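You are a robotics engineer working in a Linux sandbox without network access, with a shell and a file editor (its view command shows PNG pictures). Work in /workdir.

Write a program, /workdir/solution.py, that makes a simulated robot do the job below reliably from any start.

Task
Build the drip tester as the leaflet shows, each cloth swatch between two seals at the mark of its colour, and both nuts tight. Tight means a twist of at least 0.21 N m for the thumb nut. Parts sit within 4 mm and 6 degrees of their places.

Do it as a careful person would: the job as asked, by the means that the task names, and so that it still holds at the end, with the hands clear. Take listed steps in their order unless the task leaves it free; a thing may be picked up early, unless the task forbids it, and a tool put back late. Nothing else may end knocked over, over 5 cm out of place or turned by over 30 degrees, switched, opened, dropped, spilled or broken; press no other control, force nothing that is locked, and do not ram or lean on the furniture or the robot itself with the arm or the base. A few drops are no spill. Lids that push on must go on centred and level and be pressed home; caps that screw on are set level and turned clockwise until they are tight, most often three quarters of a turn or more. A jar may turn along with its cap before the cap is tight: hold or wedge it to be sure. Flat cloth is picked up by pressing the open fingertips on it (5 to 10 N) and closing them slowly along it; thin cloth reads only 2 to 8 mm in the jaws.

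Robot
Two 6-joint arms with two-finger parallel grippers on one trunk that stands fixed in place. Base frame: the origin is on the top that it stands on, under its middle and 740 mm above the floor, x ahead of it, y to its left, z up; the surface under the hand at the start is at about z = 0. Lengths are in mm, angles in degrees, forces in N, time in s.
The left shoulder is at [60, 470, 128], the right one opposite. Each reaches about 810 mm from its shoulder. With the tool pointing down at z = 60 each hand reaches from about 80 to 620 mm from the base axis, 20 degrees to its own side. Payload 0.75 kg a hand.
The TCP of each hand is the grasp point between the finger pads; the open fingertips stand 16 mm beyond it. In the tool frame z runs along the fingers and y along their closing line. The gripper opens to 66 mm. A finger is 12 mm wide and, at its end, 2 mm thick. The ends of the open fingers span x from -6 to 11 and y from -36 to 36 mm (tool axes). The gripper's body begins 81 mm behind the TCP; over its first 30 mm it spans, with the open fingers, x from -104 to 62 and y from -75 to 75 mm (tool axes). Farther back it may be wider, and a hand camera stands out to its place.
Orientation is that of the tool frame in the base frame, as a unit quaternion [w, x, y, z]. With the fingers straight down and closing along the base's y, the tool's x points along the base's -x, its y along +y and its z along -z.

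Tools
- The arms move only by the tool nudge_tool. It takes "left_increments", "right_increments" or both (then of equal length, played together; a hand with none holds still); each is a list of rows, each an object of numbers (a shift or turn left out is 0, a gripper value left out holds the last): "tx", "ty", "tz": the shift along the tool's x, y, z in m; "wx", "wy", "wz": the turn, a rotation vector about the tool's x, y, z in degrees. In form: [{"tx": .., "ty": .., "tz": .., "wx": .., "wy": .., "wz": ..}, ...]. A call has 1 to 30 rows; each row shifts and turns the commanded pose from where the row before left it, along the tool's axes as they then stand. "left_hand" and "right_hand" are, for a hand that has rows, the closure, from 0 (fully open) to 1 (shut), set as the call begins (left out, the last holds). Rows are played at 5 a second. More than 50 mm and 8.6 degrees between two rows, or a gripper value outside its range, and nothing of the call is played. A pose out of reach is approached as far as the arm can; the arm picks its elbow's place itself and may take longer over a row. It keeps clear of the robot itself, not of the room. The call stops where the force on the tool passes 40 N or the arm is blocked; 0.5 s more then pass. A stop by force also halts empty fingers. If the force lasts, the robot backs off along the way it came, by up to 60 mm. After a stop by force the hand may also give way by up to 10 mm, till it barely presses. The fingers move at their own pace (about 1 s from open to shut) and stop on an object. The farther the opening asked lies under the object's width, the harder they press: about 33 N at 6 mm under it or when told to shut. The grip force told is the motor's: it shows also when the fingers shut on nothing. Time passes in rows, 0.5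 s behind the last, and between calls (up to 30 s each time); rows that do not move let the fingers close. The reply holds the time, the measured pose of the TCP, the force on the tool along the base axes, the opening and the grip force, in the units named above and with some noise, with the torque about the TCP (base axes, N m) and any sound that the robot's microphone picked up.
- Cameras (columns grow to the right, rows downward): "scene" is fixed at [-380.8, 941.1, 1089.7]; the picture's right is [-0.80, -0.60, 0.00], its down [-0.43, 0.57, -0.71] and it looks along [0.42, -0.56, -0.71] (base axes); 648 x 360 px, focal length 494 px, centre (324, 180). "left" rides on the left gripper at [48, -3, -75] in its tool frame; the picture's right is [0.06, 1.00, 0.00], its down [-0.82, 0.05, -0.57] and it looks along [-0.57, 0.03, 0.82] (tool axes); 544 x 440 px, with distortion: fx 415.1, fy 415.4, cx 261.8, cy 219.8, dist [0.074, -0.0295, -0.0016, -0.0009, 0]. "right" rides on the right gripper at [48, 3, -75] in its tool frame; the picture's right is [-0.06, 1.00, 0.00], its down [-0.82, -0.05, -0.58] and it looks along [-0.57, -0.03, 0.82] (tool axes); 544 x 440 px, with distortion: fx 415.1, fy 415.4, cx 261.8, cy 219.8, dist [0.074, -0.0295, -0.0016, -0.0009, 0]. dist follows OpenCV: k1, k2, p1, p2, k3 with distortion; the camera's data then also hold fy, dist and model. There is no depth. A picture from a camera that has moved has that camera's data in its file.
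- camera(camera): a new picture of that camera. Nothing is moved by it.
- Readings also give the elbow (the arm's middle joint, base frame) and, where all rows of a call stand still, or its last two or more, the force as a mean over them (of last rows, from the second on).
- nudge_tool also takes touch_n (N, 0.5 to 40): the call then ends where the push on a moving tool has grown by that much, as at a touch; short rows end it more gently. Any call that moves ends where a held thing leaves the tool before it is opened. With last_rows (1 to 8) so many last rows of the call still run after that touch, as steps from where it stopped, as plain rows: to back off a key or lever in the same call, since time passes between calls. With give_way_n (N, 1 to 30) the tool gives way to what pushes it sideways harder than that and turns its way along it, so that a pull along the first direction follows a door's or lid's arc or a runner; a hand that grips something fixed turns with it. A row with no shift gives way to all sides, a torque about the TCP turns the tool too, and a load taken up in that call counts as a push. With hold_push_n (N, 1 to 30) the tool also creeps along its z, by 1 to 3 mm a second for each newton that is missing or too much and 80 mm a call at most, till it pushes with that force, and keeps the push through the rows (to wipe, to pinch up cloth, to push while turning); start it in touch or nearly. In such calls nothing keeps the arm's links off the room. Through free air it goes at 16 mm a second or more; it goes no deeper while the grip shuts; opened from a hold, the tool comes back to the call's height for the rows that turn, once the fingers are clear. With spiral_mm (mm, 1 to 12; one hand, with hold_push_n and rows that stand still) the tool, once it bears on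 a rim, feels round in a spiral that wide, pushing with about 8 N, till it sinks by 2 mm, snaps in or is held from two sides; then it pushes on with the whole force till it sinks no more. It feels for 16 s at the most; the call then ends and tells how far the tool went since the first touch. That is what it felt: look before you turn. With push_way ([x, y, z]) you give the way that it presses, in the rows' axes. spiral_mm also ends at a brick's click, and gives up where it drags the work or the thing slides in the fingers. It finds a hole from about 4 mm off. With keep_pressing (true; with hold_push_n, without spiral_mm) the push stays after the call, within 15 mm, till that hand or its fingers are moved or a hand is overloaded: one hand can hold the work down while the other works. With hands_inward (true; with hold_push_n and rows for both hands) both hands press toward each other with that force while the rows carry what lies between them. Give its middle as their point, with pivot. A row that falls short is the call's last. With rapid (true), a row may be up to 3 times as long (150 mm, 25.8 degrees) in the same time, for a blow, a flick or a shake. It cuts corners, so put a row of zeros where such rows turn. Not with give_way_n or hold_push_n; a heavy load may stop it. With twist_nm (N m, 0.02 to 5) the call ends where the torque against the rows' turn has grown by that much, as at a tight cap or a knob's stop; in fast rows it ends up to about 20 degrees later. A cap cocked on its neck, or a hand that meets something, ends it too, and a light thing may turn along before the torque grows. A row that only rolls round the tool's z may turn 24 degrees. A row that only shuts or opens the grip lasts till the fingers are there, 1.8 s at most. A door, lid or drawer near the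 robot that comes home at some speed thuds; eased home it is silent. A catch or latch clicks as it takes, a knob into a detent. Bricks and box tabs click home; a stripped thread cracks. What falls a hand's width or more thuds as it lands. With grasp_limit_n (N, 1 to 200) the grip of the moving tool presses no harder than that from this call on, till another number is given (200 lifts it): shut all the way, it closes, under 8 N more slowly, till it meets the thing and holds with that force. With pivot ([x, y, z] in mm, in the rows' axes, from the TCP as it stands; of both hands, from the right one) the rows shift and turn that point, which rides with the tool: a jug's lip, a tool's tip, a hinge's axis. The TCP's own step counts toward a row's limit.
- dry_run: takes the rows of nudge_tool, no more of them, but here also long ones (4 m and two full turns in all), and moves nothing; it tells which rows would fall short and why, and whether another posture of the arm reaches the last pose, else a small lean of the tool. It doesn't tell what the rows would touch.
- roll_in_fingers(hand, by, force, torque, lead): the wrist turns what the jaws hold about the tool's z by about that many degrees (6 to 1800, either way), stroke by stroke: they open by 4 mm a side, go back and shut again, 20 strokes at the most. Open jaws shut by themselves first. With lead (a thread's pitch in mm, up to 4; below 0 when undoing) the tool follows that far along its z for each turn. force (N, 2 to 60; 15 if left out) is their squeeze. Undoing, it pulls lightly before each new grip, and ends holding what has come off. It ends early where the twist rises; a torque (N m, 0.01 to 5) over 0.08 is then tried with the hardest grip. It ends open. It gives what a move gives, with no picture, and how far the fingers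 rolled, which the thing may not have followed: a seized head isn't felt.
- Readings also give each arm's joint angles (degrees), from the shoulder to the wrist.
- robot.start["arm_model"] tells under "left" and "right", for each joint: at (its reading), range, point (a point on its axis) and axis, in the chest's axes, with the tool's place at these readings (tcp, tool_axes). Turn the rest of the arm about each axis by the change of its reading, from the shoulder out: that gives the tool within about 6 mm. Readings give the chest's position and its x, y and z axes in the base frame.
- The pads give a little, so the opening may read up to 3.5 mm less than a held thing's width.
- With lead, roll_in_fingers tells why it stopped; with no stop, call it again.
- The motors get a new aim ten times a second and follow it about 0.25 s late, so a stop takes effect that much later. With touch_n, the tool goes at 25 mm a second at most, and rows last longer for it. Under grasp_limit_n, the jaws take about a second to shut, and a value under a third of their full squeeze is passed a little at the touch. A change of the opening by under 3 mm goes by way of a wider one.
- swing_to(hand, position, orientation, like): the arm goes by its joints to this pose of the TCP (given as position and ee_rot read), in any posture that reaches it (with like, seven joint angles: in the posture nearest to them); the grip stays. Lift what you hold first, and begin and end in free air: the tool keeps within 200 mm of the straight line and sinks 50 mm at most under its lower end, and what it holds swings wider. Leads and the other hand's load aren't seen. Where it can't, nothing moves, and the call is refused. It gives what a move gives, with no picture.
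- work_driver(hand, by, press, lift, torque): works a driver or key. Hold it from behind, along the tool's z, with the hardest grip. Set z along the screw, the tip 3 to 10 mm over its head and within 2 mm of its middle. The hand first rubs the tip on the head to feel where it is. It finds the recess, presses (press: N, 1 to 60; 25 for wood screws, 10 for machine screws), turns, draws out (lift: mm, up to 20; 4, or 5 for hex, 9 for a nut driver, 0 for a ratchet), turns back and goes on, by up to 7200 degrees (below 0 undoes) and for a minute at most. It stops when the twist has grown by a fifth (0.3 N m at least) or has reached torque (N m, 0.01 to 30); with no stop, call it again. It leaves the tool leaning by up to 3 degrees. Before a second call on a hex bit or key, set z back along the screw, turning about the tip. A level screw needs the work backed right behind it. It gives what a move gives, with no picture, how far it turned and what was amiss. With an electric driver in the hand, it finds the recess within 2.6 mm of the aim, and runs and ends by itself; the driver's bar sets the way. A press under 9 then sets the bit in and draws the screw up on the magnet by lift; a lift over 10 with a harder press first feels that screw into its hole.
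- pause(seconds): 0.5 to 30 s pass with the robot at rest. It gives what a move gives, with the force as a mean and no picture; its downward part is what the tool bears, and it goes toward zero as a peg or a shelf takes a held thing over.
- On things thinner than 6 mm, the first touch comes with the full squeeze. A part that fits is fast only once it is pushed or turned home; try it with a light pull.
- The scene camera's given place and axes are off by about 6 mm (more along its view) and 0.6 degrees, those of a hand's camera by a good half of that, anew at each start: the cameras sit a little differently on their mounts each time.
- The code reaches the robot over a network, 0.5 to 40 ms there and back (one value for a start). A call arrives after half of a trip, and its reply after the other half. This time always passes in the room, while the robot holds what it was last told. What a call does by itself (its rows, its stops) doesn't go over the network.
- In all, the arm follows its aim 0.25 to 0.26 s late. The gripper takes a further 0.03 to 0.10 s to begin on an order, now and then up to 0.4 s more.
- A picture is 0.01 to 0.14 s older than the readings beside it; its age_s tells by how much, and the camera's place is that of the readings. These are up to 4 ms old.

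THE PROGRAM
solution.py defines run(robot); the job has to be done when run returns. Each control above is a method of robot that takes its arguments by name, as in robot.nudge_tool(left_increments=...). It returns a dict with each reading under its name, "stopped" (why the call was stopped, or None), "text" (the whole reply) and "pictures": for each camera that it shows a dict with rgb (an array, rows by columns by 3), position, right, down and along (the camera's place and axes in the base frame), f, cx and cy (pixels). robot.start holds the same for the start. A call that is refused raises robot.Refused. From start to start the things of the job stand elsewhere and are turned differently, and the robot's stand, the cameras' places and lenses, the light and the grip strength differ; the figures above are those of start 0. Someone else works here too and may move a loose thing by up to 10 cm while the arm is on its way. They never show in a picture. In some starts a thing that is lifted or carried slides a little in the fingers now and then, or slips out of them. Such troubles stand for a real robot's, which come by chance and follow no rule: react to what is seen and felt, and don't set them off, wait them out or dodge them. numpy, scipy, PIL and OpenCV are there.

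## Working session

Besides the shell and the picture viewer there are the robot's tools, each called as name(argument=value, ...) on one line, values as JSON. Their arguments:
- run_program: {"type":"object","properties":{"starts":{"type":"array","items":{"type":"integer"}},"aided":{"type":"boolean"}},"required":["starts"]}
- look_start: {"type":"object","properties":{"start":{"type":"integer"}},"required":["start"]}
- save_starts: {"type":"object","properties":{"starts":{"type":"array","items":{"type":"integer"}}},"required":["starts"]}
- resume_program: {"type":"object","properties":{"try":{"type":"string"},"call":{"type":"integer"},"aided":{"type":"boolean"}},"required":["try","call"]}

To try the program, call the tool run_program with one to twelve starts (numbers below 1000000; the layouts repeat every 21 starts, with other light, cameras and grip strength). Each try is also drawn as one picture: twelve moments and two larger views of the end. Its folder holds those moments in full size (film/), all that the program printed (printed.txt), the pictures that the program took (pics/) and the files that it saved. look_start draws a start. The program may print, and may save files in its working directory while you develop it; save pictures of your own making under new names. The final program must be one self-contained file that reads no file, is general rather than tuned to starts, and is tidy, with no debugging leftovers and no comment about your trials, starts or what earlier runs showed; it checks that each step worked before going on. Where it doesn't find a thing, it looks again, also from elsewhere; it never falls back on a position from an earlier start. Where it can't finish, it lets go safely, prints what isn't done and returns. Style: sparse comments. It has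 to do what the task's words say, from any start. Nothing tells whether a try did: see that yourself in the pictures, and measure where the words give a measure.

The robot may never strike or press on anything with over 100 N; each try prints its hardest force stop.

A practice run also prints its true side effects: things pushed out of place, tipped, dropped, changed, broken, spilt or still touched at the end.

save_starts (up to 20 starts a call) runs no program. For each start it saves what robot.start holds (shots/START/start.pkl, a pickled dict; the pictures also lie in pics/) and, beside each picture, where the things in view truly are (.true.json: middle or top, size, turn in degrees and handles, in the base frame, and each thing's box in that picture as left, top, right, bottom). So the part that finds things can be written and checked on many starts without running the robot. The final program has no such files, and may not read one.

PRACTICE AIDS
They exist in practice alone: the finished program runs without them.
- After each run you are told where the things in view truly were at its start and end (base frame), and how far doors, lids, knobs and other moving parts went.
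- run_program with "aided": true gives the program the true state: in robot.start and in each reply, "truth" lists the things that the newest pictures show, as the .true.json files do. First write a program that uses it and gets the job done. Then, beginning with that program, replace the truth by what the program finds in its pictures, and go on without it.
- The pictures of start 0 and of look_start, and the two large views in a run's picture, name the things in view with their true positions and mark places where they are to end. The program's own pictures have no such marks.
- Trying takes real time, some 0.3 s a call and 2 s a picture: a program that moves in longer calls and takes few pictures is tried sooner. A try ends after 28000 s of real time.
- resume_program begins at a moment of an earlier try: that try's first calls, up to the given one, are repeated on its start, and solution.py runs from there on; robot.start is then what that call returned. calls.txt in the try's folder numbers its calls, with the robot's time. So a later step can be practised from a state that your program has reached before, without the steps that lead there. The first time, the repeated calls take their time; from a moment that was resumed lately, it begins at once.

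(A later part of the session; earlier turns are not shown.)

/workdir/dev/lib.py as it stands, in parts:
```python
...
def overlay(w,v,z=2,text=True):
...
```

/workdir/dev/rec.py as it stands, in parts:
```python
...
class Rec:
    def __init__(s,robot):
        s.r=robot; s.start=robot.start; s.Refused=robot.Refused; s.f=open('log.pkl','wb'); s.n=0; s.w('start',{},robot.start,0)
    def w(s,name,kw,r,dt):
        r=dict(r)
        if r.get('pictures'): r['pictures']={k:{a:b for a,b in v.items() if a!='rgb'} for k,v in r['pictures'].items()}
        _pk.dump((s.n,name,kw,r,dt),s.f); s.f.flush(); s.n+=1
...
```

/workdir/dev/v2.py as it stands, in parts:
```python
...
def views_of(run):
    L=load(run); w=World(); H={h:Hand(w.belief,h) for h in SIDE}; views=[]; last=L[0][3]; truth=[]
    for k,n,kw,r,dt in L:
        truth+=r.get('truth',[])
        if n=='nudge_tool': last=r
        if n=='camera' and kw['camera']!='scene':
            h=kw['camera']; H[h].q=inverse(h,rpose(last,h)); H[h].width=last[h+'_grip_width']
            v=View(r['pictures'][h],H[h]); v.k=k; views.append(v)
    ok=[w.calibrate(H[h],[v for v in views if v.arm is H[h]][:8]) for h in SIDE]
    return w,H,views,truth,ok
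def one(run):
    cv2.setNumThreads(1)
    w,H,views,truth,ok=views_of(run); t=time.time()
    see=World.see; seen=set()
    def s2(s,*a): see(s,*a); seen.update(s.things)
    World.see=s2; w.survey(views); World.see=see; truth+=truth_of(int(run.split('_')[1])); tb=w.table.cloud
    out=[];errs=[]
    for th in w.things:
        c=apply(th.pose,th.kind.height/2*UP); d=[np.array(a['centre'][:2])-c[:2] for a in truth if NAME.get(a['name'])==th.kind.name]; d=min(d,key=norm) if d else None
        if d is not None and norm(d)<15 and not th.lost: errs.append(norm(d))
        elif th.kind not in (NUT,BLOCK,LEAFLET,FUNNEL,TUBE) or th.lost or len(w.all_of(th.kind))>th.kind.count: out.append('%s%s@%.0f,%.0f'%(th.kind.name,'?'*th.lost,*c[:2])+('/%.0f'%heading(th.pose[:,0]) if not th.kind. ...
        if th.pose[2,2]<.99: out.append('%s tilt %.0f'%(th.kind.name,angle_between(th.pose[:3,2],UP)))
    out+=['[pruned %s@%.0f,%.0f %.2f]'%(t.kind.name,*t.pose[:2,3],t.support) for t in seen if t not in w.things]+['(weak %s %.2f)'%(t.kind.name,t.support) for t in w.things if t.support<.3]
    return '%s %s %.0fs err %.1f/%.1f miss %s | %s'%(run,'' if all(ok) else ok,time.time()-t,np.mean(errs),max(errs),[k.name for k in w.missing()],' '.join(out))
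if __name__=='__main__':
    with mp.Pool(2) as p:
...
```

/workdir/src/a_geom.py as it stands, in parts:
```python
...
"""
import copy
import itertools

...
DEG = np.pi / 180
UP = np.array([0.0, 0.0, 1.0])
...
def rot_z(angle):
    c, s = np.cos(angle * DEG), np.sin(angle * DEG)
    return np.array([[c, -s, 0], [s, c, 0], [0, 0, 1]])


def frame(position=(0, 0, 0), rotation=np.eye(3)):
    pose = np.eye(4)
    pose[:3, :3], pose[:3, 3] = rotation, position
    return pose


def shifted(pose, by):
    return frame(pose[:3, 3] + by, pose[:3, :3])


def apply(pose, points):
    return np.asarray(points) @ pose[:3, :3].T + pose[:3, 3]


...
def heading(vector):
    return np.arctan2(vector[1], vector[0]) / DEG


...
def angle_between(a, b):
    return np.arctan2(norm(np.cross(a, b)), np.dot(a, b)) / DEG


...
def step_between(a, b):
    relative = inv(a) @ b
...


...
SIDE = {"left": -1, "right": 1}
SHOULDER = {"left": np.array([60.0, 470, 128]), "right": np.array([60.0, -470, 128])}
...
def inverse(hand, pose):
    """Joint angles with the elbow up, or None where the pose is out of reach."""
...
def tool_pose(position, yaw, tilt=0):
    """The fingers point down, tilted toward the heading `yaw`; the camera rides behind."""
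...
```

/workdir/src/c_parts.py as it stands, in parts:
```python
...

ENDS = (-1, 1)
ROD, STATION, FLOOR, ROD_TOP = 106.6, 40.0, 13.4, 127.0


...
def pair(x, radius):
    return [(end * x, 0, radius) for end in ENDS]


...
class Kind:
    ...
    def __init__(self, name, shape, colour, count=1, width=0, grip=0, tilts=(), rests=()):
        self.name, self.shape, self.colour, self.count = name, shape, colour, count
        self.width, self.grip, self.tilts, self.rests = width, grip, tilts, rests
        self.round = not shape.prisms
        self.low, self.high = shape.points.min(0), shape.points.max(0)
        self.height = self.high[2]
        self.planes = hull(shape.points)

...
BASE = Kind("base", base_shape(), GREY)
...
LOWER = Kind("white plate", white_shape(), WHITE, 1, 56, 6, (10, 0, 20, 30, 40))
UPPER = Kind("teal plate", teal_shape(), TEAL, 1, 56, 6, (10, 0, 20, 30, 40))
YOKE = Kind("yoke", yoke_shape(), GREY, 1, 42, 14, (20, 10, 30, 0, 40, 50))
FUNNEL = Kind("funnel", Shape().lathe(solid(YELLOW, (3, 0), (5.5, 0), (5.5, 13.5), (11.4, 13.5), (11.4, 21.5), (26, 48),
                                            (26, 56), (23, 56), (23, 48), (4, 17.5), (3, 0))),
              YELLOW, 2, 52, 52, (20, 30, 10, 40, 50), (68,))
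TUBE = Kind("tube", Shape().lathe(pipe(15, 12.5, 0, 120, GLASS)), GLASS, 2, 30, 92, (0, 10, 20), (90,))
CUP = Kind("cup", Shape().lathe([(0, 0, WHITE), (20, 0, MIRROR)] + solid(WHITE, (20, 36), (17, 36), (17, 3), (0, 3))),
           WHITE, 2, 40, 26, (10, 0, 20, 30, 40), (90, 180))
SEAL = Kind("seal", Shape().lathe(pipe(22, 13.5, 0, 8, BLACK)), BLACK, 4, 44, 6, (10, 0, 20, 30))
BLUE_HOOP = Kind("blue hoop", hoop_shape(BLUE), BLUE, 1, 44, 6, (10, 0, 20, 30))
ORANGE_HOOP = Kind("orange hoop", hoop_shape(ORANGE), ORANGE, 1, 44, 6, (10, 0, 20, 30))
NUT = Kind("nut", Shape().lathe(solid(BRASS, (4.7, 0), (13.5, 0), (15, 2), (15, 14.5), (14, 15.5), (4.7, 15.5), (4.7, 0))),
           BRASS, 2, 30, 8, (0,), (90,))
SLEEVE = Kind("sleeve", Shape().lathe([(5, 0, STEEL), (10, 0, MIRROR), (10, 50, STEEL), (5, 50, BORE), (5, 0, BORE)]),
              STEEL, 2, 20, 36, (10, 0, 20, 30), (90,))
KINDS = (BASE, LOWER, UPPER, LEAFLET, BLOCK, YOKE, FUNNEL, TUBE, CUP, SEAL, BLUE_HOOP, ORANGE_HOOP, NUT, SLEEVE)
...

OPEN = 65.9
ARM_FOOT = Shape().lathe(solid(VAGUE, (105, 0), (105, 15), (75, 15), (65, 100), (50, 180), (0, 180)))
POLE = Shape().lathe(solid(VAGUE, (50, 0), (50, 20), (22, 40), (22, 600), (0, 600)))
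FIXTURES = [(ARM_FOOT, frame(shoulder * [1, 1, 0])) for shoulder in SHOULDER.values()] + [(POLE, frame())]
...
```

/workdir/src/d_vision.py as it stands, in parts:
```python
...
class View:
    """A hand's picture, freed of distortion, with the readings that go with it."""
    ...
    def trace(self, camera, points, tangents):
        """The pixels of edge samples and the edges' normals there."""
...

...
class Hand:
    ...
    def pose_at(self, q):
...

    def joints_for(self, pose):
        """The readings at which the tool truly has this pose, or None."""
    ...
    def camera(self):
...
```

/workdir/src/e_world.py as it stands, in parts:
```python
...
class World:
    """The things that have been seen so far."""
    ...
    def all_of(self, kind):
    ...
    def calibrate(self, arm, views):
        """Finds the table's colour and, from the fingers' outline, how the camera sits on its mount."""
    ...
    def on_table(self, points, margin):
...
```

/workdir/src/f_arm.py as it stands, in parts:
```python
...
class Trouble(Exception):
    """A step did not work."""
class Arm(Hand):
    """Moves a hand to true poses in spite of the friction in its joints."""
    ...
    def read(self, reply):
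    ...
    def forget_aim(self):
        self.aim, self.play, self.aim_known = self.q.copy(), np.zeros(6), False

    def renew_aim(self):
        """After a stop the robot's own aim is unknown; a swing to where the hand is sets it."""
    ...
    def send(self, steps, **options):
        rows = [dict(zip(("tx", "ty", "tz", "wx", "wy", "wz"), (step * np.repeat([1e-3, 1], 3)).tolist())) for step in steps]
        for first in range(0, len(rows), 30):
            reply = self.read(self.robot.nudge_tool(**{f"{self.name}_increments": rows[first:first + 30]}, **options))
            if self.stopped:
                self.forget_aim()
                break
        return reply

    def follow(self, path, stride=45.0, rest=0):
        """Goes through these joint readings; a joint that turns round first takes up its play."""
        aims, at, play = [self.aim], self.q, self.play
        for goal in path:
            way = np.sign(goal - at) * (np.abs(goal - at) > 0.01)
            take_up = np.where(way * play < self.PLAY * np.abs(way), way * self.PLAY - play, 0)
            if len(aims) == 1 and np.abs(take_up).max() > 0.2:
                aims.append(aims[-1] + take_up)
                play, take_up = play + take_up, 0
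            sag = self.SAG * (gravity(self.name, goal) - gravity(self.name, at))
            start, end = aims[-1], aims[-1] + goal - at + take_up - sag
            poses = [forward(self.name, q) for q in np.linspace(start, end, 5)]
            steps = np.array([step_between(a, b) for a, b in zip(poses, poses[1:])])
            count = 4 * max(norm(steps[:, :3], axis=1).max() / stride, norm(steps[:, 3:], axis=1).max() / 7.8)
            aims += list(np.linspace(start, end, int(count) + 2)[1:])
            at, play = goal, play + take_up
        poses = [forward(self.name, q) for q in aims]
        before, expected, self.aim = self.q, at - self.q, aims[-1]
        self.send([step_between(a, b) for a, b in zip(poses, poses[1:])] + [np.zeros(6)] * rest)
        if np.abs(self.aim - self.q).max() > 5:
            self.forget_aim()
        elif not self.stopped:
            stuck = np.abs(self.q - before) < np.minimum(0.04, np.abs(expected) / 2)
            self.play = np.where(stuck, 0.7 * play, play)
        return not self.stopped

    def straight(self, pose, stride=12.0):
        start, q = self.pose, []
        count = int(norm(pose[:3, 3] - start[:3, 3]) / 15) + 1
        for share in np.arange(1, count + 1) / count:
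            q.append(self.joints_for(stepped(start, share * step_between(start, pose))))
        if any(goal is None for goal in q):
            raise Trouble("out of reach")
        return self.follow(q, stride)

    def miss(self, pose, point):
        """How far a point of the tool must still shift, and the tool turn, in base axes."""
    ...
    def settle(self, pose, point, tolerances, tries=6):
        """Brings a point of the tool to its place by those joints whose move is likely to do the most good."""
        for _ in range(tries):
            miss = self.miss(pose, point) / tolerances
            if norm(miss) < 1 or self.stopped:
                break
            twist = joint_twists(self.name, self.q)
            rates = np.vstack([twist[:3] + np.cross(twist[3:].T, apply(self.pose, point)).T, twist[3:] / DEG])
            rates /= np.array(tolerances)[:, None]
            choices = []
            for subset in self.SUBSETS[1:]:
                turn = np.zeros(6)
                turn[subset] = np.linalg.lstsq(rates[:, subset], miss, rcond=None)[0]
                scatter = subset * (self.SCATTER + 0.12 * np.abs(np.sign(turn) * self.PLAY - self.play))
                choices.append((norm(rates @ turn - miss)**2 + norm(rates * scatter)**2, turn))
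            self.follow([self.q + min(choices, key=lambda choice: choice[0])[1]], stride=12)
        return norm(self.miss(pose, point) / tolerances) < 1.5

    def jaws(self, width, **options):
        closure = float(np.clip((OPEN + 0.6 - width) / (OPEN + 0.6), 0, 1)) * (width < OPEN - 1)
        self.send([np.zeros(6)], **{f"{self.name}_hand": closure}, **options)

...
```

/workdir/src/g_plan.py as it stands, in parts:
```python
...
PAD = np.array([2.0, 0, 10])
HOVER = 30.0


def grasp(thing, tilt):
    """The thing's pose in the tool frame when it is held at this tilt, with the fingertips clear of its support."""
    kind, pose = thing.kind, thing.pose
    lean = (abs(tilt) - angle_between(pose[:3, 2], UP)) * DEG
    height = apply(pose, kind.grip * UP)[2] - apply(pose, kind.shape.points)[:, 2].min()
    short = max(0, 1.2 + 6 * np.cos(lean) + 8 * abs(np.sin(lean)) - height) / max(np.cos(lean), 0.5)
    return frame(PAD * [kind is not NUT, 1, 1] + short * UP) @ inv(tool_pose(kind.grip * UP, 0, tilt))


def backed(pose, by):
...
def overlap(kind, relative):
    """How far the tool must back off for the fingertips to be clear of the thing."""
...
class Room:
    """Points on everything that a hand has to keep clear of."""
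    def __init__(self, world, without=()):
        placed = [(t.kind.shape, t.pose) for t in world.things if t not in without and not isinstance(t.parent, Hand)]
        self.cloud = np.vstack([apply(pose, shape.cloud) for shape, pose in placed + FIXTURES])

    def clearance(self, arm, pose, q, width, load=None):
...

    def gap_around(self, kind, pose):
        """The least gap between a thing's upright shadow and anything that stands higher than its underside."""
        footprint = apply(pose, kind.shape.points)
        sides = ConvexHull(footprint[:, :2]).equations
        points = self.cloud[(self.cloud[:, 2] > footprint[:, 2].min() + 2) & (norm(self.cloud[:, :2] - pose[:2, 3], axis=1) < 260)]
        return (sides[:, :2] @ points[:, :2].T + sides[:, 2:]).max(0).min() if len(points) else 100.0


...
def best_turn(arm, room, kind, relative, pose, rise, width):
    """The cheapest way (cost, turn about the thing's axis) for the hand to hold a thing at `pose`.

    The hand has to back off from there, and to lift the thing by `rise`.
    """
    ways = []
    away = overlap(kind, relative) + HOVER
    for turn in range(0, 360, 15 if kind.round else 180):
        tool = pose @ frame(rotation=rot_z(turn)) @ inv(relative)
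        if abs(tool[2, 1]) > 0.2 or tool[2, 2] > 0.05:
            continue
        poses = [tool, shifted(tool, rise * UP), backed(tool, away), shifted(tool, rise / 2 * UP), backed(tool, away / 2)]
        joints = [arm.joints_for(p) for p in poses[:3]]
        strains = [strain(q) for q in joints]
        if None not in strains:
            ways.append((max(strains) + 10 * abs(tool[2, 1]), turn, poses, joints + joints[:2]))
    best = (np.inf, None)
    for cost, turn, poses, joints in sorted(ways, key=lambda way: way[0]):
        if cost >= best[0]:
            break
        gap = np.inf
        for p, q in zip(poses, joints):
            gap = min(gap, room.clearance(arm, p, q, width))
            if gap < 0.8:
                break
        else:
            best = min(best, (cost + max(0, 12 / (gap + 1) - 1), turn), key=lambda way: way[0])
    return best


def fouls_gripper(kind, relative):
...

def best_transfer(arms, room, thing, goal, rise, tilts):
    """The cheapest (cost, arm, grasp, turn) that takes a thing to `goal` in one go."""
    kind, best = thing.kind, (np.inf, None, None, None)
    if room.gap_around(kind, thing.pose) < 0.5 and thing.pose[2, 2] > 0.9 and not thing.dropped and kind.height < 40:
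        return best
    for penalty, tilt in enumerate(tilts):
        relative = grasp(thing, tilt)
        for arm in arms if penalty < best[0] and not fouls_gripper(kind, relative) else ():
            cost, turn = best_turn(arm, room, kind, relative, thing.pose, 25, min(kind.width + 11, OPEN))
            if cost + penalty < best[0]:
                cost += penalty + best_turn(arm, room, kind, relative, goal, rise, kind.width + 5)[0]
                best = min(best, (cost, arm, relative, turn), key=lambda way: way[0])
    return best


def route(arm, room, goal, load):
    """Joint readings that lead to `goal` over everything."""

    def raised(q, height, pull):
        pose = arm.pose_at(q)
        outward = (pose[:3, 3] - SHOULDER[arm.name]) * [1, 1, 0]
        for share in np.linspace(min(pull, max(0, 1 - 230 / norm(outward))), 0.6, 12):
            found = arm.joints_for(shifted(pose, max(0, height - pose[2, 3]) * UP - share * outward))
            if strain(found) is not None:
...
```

```bash
cd /workdir/dev; python - <<'E'
p='../src/g_plan.py'; s=open(p).read()
s=s.replace('''def grasp(thing, tilt):
    """The thing's pose in the tool frame when it is held at this tilt, with the fingertips clear of its support."""
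    kind, pose = thing.kind, thing.pose
''','''def grasp(kind, pose, tilt):
    """A thing's pose in the tool frame when it is held at this tilt, with the fingertips clear of its support."""
''')
a=s.index("def best_transfer"); b=s.index("def route")
s=s[:a]+'''Transfer = collections.namedtuple("Transfer", "cost arm relative turn", defaults=(np.inf, None, None, None))


def cheapest(ways):
    return min(ways, key=lambda way: way[0])


def best_transfer(arms, room, kind, start, seat):
    """The cheapest way to take a thing from the pose `start` to a seat in one go."""
    best = Transfer()
    if kind.height < 10 and room.gap_around(kind, start, above=kind.height + 2) < 1:
        return best
    tilts = list(enumerate(kind.tilts))
    if seat.support is None:
        tilts = [(abs(tilt - 12) / 12, tilt) for tilt in (10, 20, 0, 30, 40, -10, 50, -20, 60, -30, -40, -50)]
    for penalty, tilt in tilts:
        relative = grasp(kind, start, tilt)
        for arm in arms if penalty < best.cost and not fouls_gripper(kind, relative) else ():
            cost, turn = best_turn(arm, room, kind, relative, start, LIFT, kind.opening)
            if cost + penalty < best.cost:
                cost += penalty + best_turn(arm, room, kind, relative, seat.pose, seat.depth + LIFT, kind.width + 5)[0]
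                best = cheapest([best, Transfer(cost, arm, relative, turn)])
    return best


'''+s[b:]
s=s.replace("HOVER = 30.0","HOVER, LIFT = 30.0, 25.0")
s=s.replace("best = min(best, (cost + max(0, 12 / (gap + 1) - 1), turn), key=lambda way: way[0])","best = cheapest([best, (cost + max(0, 12 / (gap + 1) - 1), turn)])")
s=s.replace('''    def gap_around(self, kind, pose):
        """The least gap between a thing's upright shadow and anything that stands higher than its underside."""''','''    def gap_around(self, kind, pose, above=-1.0):
        """The least gap between a thing's upright shadow and anything higher than `above`."""''')
s=s.replace("(self.cloud[:, 2] > footprint[:, 2].min() + 2)","(self.cloud[:, 2] > above)")
s=s.replace('''        self.cloud = np.vstack([apply(pose, shape.cloud) for shape, pose in placed + FIXTURES])
''','''        self.cloud = np.vstack([apply(pose, shape.cloud) for shape, pose in placed + FIXTURES])
''')
open(p,'w').write(s)
p='../src/a_geom.py'; s=open(p).read()
s=s.replace("import copy\n","import collections\nimport copy\n")
open(p,'w').write(s)
p='../src/c_parts.py'; s=open(p).read()
s=s.replace("        self.round = not shape.prisms\n","        self.round, self.opening = not shape.prisms, min(width + 12, OPEN)\n")
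s=s.replace("OPEN = 65.9\n","").replace("ENDS = (-1, 1)\n","ENDS = (-1, 1)\nOPEN = 65.9\n")
open(p,'w').write(s)
p='../src/f_arm.py'; s=open(p).read()
s=s.replace('''        self.aim, self.play, self.aim_known = self.q.copy(), np.zeros(6), False''','''        self.aim, self.meant, self.play, self.aim_known = self.q, self.q, np.zeros(6), False''')
s=s.replace('''    def follow(self, path, stride=45.0, rest=0):
        """Goes through these joint readings; a joint that turns round first takes up its play."""
        aims, at, play = [self.aim], self.q, self.play''','''    def follow(self, path, stride=45.0, rest=0, pressing=False, **options):
        """Goes through these joint readings; a joint that turns round first takes up its play.

        A hand that is `pressing` on something starts from where it would be in free air.
        """
        aims, at, play = [self.aim], self.meant if pressing else self.q, self.play''')
s=s.replace("before, expected, self.aim = self.q, at - self.q, aims[-1]","before, expected, self.aim, self.meant = self.q, at - self.q, aims[-1], at")
s=s.replace("+ [np.zeros(6)] * rest)\n","+ [np.zeros(6)] * rest, **options)\n")
s=s.replace('''        return not self.stopped

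    def straight(self, pose, stride=12.0):
        start, q = self.pose, []
        count = int(norm(pose[:3, 3] - start[:3, 3]) / 15) + 1''','''        if self.stopped:
            raise Trouble(f"the {self.name} arm was stopped: {self.stopped}")

    def straight(self, pose, stride=12.0, pressing=False):
        start, q = self.pose_at(self.meant) if pressing else self.pose, []
        count = int(norm(pose[:3, 3] - start[:3, 3]) / 24) + 1''')
s=s.replace("return self.follow(q, stride)","self.follow(q, stride, pressing=pressing)")
s=s.replace("if norm(miss) < 1 or self.stopped:","if norm(miss) < 1:")
a=s.index("    def jaws(")
s=s[:a]+'''    def closure(self, width):
        return {f"{self.name}_hand": float(np.clip(1 - width / (OPEN + 0.6), 0, 1) * (width < OPEN))}

    def jaws(self, width):
        self.send([np.zeros(6)], **self.closure(width))

    def picture(self):
        return View(self.robot.camera(camera=self.name)["pictures"][self.name], self)
'''
open(p,'w').write(s)
E
cat > ../src/h_job.py <<'E'


# --------------------------------------------------------------------- job

SURVEY = [(400, 82), (400, 58), (400, 34), (400, 10), (400, -14), (150, -20), (150, 25), (150, 70)]


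class Seat:
    """Where a thing belongs on its support, or on the table. It is guided over the last `depth` mm."""

    def __init__(self, kind, support, place, depth=0.0, play=2.0):
        self.kind, self.support, self.place, self.depth, self.play = kind, support, place, depth, play
        self.thing, self.guides = None, ()

    @property
    def pose(self):
        pose = self.support.pose @ self.place if self.support else self.place
        if self.guides:
            a, b = (apply(inv(pose) @ seat.thing.pose, seat.kind.height * UP) * [1, 1, 0] for seat in self.guides)
            pose = pose @ frame((a + b) / 2, rot_z(heading(b - a)))
        return pose


def leaflet_steps(world):
    base, lower, upper, yoke = (world.all_of(kind)[0] for kind in (BASE, LOWER, UPPER, YOKE))

    def seats(kinds, support, x, z, entry, play):
        return [Seat(kind, support, frame([end * x, 0, z]), entry - z, play) for kind, end in zip(kinds, ENDS)]

    tubes = seats([TUBE] * 2, upper, STATION, 10, 28, 1.3)
    bridge = seats([YOKE], upper, 0, 119.3, 130, 1.0)
    bridge[0].guides = tubes
    return [seats([SLEEVE] * 2, base, ROD, FLOOR, ROD_TOP, 1.3),
            seats([CUP] * 2, base, STATION, FLOOR, FLOOR + 2.6, 2.0),
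            seats([LOWER], base, 0, FLOOR + 50, ROD_TOP, 1.7),
            seats([SEAL] * 2, lower, STATION, 10, 29.7, 0.7),
            seats([BLUE_HOOP, ORANGE_HOOP], lower, STATION, 18, 29.7, 0.7),
            seats([SEAL] * 2, lower, STATION, 26, 29.7, 0.7),
            seats([UPPER], base, 0, FLOOR + 84, ROD_TOP, 1.6),
            seats([NUT] * 2, base, ROD, FLOOR + 94, ROD_TOP, 1.0),
            tubes,
            bridge,
            seats([FUNNEL] * 2, yoke, STATION, 3.5, 17, 2.0)]


class Job:
    def __init__(self, robot):
        self.robot, self.world, self.steps = robot, World(), None
        self.arms = [Arm(robot, self.world.belief, name) for name in SIDE]
        self.working = None

    def rest_pose(self, arm, radius=300, inward=0, tilt=0):
        azimuth = SIDE[arm.name] * inward
        return tool_pose(SHOULDER[arm.name] * [1, 1, 0] + rot_z(azimuth) @ [radius, 0, 260], azimuth, tilt)

    def survey(self):
        views = []
        for arm in self.arms:
            arm.renew_aim()
            arm.follow([inverse(arm.name, self.rest_pose(arm))])
        for arm in self.arms:
            taken = []
            for radius, inward in SURVEY:
                arm.follow([inverse(arm.name, self.rest_pose(arm, radius, inward, -13))], rest=1)
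                taken.append(arm.picture())
            arm.follow([inverse(arm.name, self.rest_pose(arm))])
            self.world.calibrate(arm, taken)
            views += taken
        postures = [arm.q for arm in self.arms]
        self.world.survey(views)
        for arm, q in zip(self.arms, postures):
            arm.q = q

    def look(self, arm):
        self.world.see(arm.picture())

    def travel(self, arm, pose, opening=None):
        if self.working not in (arm, None):
            self.park()
        self.working = arm
        goal = arm.joints_for(pose)
        if goal is None:
            raise Trouble("out of reach")
        if not arm.aim_known:
            arm.renew_aim()
        load = arm.held and (arm.held.kind, inv(arm.pose) @ arm.held.pose)
        arm.follow(route(arm, Room(self.world), goal, load), rest=1, **(arm.closure(opening) if opening else {}))

    def park(self):
        if self.working:
            self.travel(self.working, self.rest_pose(self.working), OPEN)
        self.working = None

    def home_in(self, arm, target, point, tolerances, check):
        """Looks and corrects till the hand is seen to be at the pose that `target` gives."""
        for _ in range(4):
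            arm.settle(target(), point, tolerances)
            self.look(arm)
            check()
            if norm(arm.miss(target(), point) / tolerances) < 1.5:
                break

    def pick(self, thing, transfer):
        arm, kind, start = transfer.arm, thing.kind, thing.pose
        clear = overlap(kind, transfer.relative)

        def target(back):
            return backed(thing.pose @ frame(rotation=rot_z(transfer.turn)) @ inv(transfer.relative), back)

        def check():
            if thing.lost or norm(thing.pose[:3, 3] - start[:3, 3]) > 25:
                raise Trouble(f"the {kind.name} is not where it was")

        self.travel(arm, target(clear + HOVER), kind.opening)
        self.look(arm)
        check()
        arm.straight(target(clear + 6))
        self.home_in(arm, lambda: target(clear + 6), PAD, [1.2, 1.2, 3, 1.5, 1.5, 1.5], check)
        arm.straight(target(0), stride=8)
        arm.settle(target(0), PAD, [1.5, 1.5, 1.0, 2, 2, 2], tries=2)
        relative = inv(arm.pose) @ thing.pose
        arm.jaws(0)
        if not -5 < arm.width - kind.width < 2:
            arm.jaws(kind.opening)
            arm.straight(backed(arm.pose, clear + HOVER))
            raise Trouble(f"the fingers missed the {kind.name}")
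        relative[1, 3] -= apply(relative, kind.grip * UP)[1]
        thing.put(arm, frame(PAD), frame(-PAD) @ relative, [1, 0.3, 1, 1, 2, 1])
        arm.held = thing
        arm.straight(shifted(arm.pose, LIFT * UP))

    def place(self, arm, seat):
        thing, kind = arm.held, arm.held.kind
        cost, turn = best_turn(arm, Room(self.world), kind, inv(arm.pose) @ thing.pose, seat.pose, seat.depth + LIFT,
                               kind.width + 5)
        if turn is None:
            raise Trouble(f"no way to set the {kind.name} down")

        def target(rise):
            return seat.pose @ frame(rise * UP, rot_z(turn)) @ inv(thing.pose) @ arm.pose

        def rise():
            return apply(inv(seat.pose), thing.pose[:3, 3])[2]

        self.travel(arm, target(seat.depth + LIFT))
        self.look(arm)
        across = np.clip(0.45 * seat.play, 0.4, 1)
        turning = 5 if kind.round else across / (kind.high[0] * DEG)
        tolerances = [across, across, 2, 1.2, 1.2, turning]
        for attempt in range(4):
            arm.straight(target(seat.depth + 5), pressing=attempt > 0)
            self.home_in(arm, lambda: target(seat.depth + 5), (inv(arm.pose) @ thing.pose)[:3, 3], tolerances, lambda: None)
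            goal = max(seat.depth - 8, -3)
            arm.straight(target(goal), stride=4)
            if rise() < max(goal + 4, 1.5):
                break
        else:
            raise Trouble(f"the {kind.name} does not go in")
        if kind is NUT:
            raise SystemExit
        if goal > -3:
            arm.straight(target(-3), stride=8)
        self.release(arm, seat)

    def release(self, arm, seat):
        thing, kind = arm.held, arm.held.kind
        clear = overlap(kind, inv(arm.pose) @ thing.pose)
        arm.jaws(kind.width + 6)
        arm.held = None
        if seat.support:
            thing.put(seat.support, seat.place, frame(), np.array([0.7, 0.7, 0.3, 0.5, 0.5, 0.3 * (not kind.round)]) * seat.play)
        else:
            thing.put(None, seat.place @ frame(rotation=rot_z(0)), frame(), [2, 2, 0, 0, 0, 2 * (not kind.round)])
        thing.dropped = False
        arm.straight(backed(arm.pose, clear + HOVER), pressing=True)
        self.look(arm)
        seat.thing = thing

    def loose(self, kind):
        return [thing for thing in self.world.all_of(kind) if not thing.parent and not thing.lost]

    def spots(self, thing, room, badness):
        """Free places on the table for a thing, the best first."""
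        kind, base = thing.kind, self.world.all_of(BASE)[0]
        turned = rot_z(0 if kind.round else heading(base.pose[:3, 0]))
        places = [frame([x, y, 0], turned) for x in range(60, 620, 20) for y in range(-600, 601, 20)]
        ranked = []
        for place in sorted(places, key=lambda place: badness(place[:3, 3])):
            gap = room.gap_around(kind, place) if self.world.on_table(apply(place, kind.shape.cloud), 30) else 0
            if gap > 12:
                ranked.append((badness(place[:3, 3]) + 3 * max(0, 45 - gap), place))
            if len(ranked) == 60:
                break
        return [Seat(kind, None, place) for _, place in sorted(ranked, key=lambda pair: pair[0])[:12]]

    def next_move(self, seats):
        """The thing to take, how, and where to: its seat, a place on the way, or out of another's way."""
        options = [(thing, seat, Room(self.world, [thing])) for seat in seats for thing in self.loose(seat.kind)]
        moves = []
        for thing, seat, room in options:
            transfer = best_transfer(self.arms, room, thing.kind, thing.pose, seat)
            moves.append((transfer.cost, thing, transfer, seat))
        for thing, seat, room in options if cheapest(moves)[0] > 9 else ():
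            for spot in self.spots(thing, room, lambda p: max(norm(p - shoulder) for shoulder in SHOULDER.values()))[:5]:
                transfer = best_transfer(self.arms, room, thing.kind, thing.pose, spot)
                if transfer.arm:
                    onward = best_transfer(self.arms, room, thing.kind, spot.pose, seat)
                    moves.append((4 + transfer.cost / 2 + onward.cost, thing, transfer, spot))
        if cheapest(moves)[0] < np.inf:
            return cheapest(moves)[1:]
        raise Trouble("no move")

    def build(self):
        if not self.steps:
            self.survey()
            self.steps = leaflet_steps(self.world)
        for step in self.steps:
            while open_seats := [seat for seat in step if not seat.thing]:
                thing, transfer, seat = self.next_move(open_seats)
                self.pick(thing, transfer)
                self.place(transfer.arm, seat)
        self.park()


def run(robot):
    Job(robot).build()
E
cat > harness.py <<'E'
"""dev wrapper: logging, overlays, checkpoints. config in /workdir/dev/cfg.json"""
import json,os,io,traceback,functools
import lib
from lib import *
from rec import Rec
KN={k.name:k for k in KINDS}
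class P(pickle.Pickler):
    def persistent_id(s,o):
        if isinstance(o,Kind): return o.name
        if isinstance(o,Rec): return 'robot'
class U(pickle.Unpickler):
    robot=None
    def persistent_load(s,i): return s.robot if i=='robot' else KN[i]
def restore(f,robot=None):
    u=U(open(f,'rb')); u.robot=robot; return u.load()
def run(robot):
    cfg=json.load(open('/workdir/dev/cfg.json')); cv2.setNumThreads(1)
    R=Rec(robot); out=open('trace.txt','w'); t0=time.time(); os.makedirs('ov',exist_ok=True); os.makedirs('ck',exist_ok=True)
    if cfg.get('resume'):
        job=restore(cfg['resume'],R); R.n=job._n
        for a in job.arms: a.read(robot.start) if a.name+'_position' in robot.start else 0
    else: job=Job(R)
    def log(*a): print('%4d'%(R.n-1),*a,file=out,flush=True)
    lib.log=log
    def wrap_(cls,name,after=None,before=None):
        f=getattr(cls,name)
        @functools.wraps(f)
        def g(s,*a,**k):
            if before: before(s,*a,**k)
            r=f(s,*a,**k)
            if after: after(r,s,*a,**k)
            return r
        setattr(cls,name,g)
    def ck(s,*a):
        s._n=R.n; P(open('ck/%04d.pkl'%(R.n-1),'wb')).dump(s)
    def nm(r,s,seats):
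        t,tr,seat=r; log('MOVE t=%.0f real=%.0f'%(R.clock,time.time()-t0),t.kind.name,t.pose[:3,3].round(),tr.arm.name,'cost %.1f tilt %.0f turn %d'%(tr.cost,angle_between(tr.relative[:3,2],-UP),tr.turn),'->',seat.support.kind.name if seat.support else 'table',seat.place[:3,3])
        if cfg.get('stop') and seat.support and t.kind.name==cfg['stop']: raise SystemExit
    wrap_(Job,'next_move',nm,ck)
    def seen(r,w,v,*a):
        if job.steps is None: return
        h=v.arm.held
        log('  look',' '.join('%s:%.2f%s'%(t.kind.name[:4],t.agreement,'?'*t.lost) for t in w.things if t.agreement is not None and (t.parent or t.agreement<.6 or t.kind is BASE or norm(t.pose[:3,3]-v.arm.pose[:3,3])<110)),('held '+str(w.belief.x[h.slot])) if h else '')
        cv2.imwrite('ov/%04d.jpg'%(R.n-1),overlay(w,v),[cv2.IMWRITE_JPEG_QUALITY,88])
    def pre(w,v,*a):
        if job.steps is not None and cfg.get('keep'): P(open('ck/see%04d.pkl'%(R.n-1),'wb')).dump((w,v.arm))
    wrap_(World,'see',seen,pre)
    def fol(r,a,path,*x,**k):
        g=a.pose_at(path[-1]); log('  %s to'%a.name[0],g[:3,3].round(1),'miss',a.miss(g,PAD).round(1),'F',a.force.round())
    wrap_(Arm,'follow',fol)
    wrap_(Arm,'jaws',lambda r,a,w,**k:log('  jaws',w,'->',a.width,a.stopped or ''))
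    for n in ('pick','place','release','park','recover','search','screw_down','set_aside'):
        if hasattr(Job,n): wrap_(Job,n,None,lambda s,*a,n=n,**k:log(' '+n,*[x for x in a if isinstance(x,(str,Exception))]))
    wrap_(Job,'home_in',lambda r,s,arm,target,point,tol,*a:log('  homed',arm.miss(target(),point).round(2)))
    wrap_(Job,'release',lambda r,s,arm,seat,*a:log('  SEATED',seat.thing and step_between(seat.pose,seat.thing.pose).round(1),seat.thing and seat.thing.agreement))
    ti=Trouble.__init__
    def tinit(s,*a): log('TROUBLE',*a); Exception.__init__(s,*a)
    Trouble.__init__=tinit
    try:
        if cfg.get('exec'): exec(open(cfg['exec']).read(),dict(globals(),job=job,robot=R,log=log))
        else: getattr(job,'work',job.build)()
    except SystemExit: log('exit')
    except Exception:
        log(traceback.format_exc()); print(traceback.format_exc()[-300:])
    ck(job); log('END t=%.0f real=%.0f'%(R.clock,time.time()-t0)); print('calls',R.n,'real %.0f'%(time.time()-t0))
E
sed -i 's/s.n=0; s.w(/s.n=0; s.clock=0; s.w(/; s/^        r=dict(r)$/        r=dict(r); s.clock=r.get("clock",s.clock)/' rec.py
cat > ../solution.py <<'E'
import sys; sys.path.insert(0,'/workdir/dev')
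from harness import run
E
cat > p1.py <<'E'
# offline plan check on survey logs
from v2 import *
class FR: pass
def mk(run):
    L=load(run); r=FR(); r.start=L[0][3]; job=Job(r); w=job.world; H={a.name:a for a in job.arms}; views=[]
    for k,n,kw,rr,dt in L:
        if n=='nudge_tool': [a.read(rr) for a in job.arms]
        if n=='camera': views.append(View(rr['pictures'][kw['camera']],H[kw['camera']]))
    qs=[a.q for a in job.arms]
    for h in SIDE: w.calibrate(H[h],[v for v in views if v.arm is H[h]])
    w.survey(views)
    for a,q in zip(job.arms,qs): a.q=q; a.robot=None
    job.robot=None
    return job
def one(run):
    import harness; cv2.setNumThreads(1); f='/workdir/tmp/job_%s.pkl'%run
    if not os.path.exists(f): harness.P(open(f,'wb')).dump(mk(run))
    job=harness.restore(f); job.steps=leaflet_steps(job.world); out=[]; t0=time.time()
    for step in job.steps:
        while seats:=[s for s in step if not s.thing]:
            try: t,tr,seat=job.next_move(seats)
            except Exception as e: out.append('FAIL %s %r'%(seats[0].kind.name,e)); break
            out.append('%s%s:%s%.0f/%.0f'%('' if seat.support else '>',t.kind.name[:4],tr.arm.name[0],angle_between(tr.relative[:3,2],-UP),tr.cost))
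            t.put(seat.support,seat.place,frame(),np.zeros(6)); seat.thing=t
            if len(out)>40: break
        if 'FAIL' in out[-1]: break
    return '%s %.0fs '%(run,time.time()-t0)+' '.join(out)
if __name__=='__main__':
    with mp.Pool(2) as p:
        for s in p.imap(one,sys.argv[1:]): print(s,flush=True)
E
export OMP_NUM_THREADS=1 OPENBLAS_NUM_THREADS=1; timeout 550 python p1.py 8_{0,1,2,3,4,5,6,7,8,9,10,11}
```

```text
8_0 3s slee:l10/1 slee:r10/1 cup:l10/0 cup:l10/1 whit:l10/0 seal:l10/1 seal:l10/1 oran:r10/1 blue:r30/5 seal:l10/0 FAIL seal Trouble('no move')
8_1 3s slee:l10/1 slee:l10/1 cup:l10/0 cup:l0/1 whit:l10/0 seal:l10/1 seal:l10/1 oran:r10/1 blue:r30/5 seal:l10/1 FAIL seal Trouble('no move')
8_2 9s slee:l10/1 slee:l30/5 cup:l10/0 cup:l0/1 whit:l10/0 seal:l10/1 seal:l10/1 oran:r10/1 blue:r10/1 seal:l10/0 seal:l10/1 teal:r10/0 nut:r0/0 >nut:r10/2 nut:l0/0 tube:r10/1 tube:r20/3 yoke:r20/1 funn:l20/1 funn:l40/5
8_3 8s slee:l10/1 >slee:l10/0 slee:r10/1 cup:l10/0 cup:l0/1 whit:l10/0 seal:l10/1 seal:l10/2 blue:r10/1 oran:r10/1 seal:l10/0 seal:l10/1 teal:r20/5 nut:r0/0 >nut:r10/0 nut:l0/0 tube:r0/0 tube:r10/2 yoke:r20/1 funn:l20/1 funn:l40/6
8_4 5s slee:l10/1 >slee:l20/1 slee:r10/1 cup:l10/1 cup:l30/4 >whit:l10/0 whit:r10/1 seal:l10/2 seal:l30/6 blue:r10/1 oran:r10/1 seal:l10/2 FAIL seal Trouble('no move')
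8_5 5s slee:l10/1 slee:l30/5 cup:l10/0 cup:l10/1 whit:l10/0 seal:l10/1 seal:l10/1 oran:r10/1 blue:r10/1 seal:l10/0 seal:l10/0 teal:r10/0 nut:r0/0 >nut:r10/1 nut:l0/0 tube:r10/1 tube:r20/3 yoke:r20/1 funn:l20/0 funn:l30/2
8_6 5s slee:l10/1 >slee:l10/0 slee:r10/1 cup:l10/1 cup:l20/2 whit:l20/3 seal:l10/1 seal:l20/4 oran:r10/1 blue:r10/1 seal:l10/0 FAIL seal Trouble('no move')
8_7 12s slee:l10/1 slee:l10/1 cup:l10/0 cup:l10/1 whit:l10/0 seal:l10/1 seal:l10/1 oran:l10/1 >blue:r10/1 blue:l10/1 seal:l10/0 seal:l10/0 teal:l10/0 nut:l0/0 >nut:r10/1 nut:l0/0 >tube:r10/0 tube:l0/0 >tube:r10/0 tube:l0/0 >yoke:r10/1 yoke:l20/0 funn:l20/0 funn:l40/3
8_8 5s slee:l10/1 slee:l10/1 cup:l10/0 cup:l10/1 whit:l10/0 seal:l10/1 seal:l10/1 oran:r10/1 blue:r30/5 seal:l10/0 seal:l10/0 teal:r20/4 nut:r0/0 nut:l0/1 tube:l20/2 >tube:r10/0 tube:l0/0 yoke:r40/6 funn:l20/0 funn:l20/0
8_9 8s slee:l10/1 >slee:l10/0 slee:r10/1 cup:l10/1 cup:l20/2 whit:l20/3 seal:l10/1 seal:r10/1 blue:r10/1 oran:r10/1 seal:l10/0 seal:r20/3 teal:r10/0 nut:r0/0 nut:r0/1 tube:r0/0 tube:r0/0 yoke:r20/0 funn:l30/1 funn:r40/3
8_10 8s slee:l10/1 slee:l20/2 cup:l10/0 cup:l10/1 whit:l10/0 seal:l10/1 seal:l10/1 oran:r10/1 blue:r10/3 seal:l10/0 seal:l10/1 teal:r10/0 nut:r0/0 >nut:r10/1 nut:l0/0 tube:r10/1 tube:r20/4 yoke:r20/1 funn:l20/1 funn:l20/2
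8_11 3s slee:l10/1 slee:l30/5 cup:l10/0 cup:l10/1 whit:l10/0 seal:l10/1 seal:l10/1 blue:r10/1 oran:r10/1 seal:l10/1 FAIL seal Trouble('no move')
```

```bash
cd /workdir; echo '{"stop":"white plate","keep":1}' > dev/cfg.json
```

```text
(no output)
```

run_program(starts=[9], aided=true)

```text
start 9: the program ran to its end; ended at 172 s after 131 calls; force stops 0; side effects: none; picture: runs/009_start9/film.png
truly, at the start (base frame, mm): drip tester base middle [211.0, -88.0, 63.0], turned -105.0 degrees; white lower plate middle [429.0, 41.0, 17.0], turned -91.0 degrees; teal upper plate middle [428.0, -235.0, 14.0], turned -87.0 degrees; tube yoke middle [524.0, -447.0, 9.0], turned 44.0 degrees; drip cup middle [241.0, 114.0, 18.0], turned -70.0 degrees; spacer sleeve middle [276.0, 221.0, 25.0], turned -23.0 degrees; rubber seal middle [342.0, 4.0, 4.0], turned 95.0 degrees; rubber seal middle [341.0, 237.0, 4.0], turned -116.0 degrees; blue swatch hoop middle [79.0, -290.0, 4.0], turned -56.0 degrees; water tube middle [269.0, -566.0, 60.0], turned 120.0 degrees; funnel middle [136.0, 218.0, 28.0], turned -47.0 degrees; drip cup middle [432.0, 399.0, 18.0], turned 113.0 degrees; spacer sleeve middle [143.0, 136.0, 25.0], turned -108.0 degrees; rubber seal middle [338.0, 100.0, 4.0], turned -91.0 degrees; rubber seal middle [193.0, 351.0, 4.0], turned 152.0 degrees; orange swatch hoop middle [273.0, -288.0, 4.0], turned -68.0 degrees
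truly, at the end (base frame, mm): drip tester base middle [211.0, -88.0, 63.0], turned -105.0 degrees; white lower plate middle [429.0, 41.0, 17.0], turned -91.0 degrees; teal upper plate middle [428.0, -235.0, 14.0], turned -87.0 degrees; tube yoke middle [524.0, -447.0, 9.0], turned 44.0 degrees; drip cup middle [241.0, 114.0, 18.0], turned -70.0 degrees; spacer sleeve middle [184.0, -191.0, 39.0], turned -83.0 degrees; rubber seal middle [342.0, 4.0, 4.0], turned 95.0 degrees; rubber seal middle [341.0, 237.0, 4.0], turned -116.0 degrees; blue swatch hoop middle [79.0, -290.0, 4.0], turned -56.0 degrees; water tube middle [269.0, -566.0, 60.0], turned 120.0 degrees; funnel middle [136.0, 218.0, 28.0], turned -47.0 degrees; drip cup middle [509.0, 386.0, 18.0], turned 115.0 degrees; spacer sleeve middle [238.0, 14.0, 39.0], turned -90.0 degrees; rubber seal middle [338.0, 100.0, 4.0], turned -91.0 degrees; rubber seal middle [193.0, 351.0, 4.0], turned 152.0 degrees; orange swatch hoop middle [273.0, -288.0, 4.0], turned -68.0 degrees
^^^^^^^^^
  File "/workdir/dev/harness.py", line 30, in g
    r=f(s,*a,**k)
  File "/workdir/src/h_job.py", line 116, in pick
    check()
    ~~~~~^^
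  File "/workdir/src/h_job.py", line 112, in check
    raise Trouble(f"the {kind.name} is not where it was")
lib.Trouble: the cup is not where it was

calls 132 real 209
```

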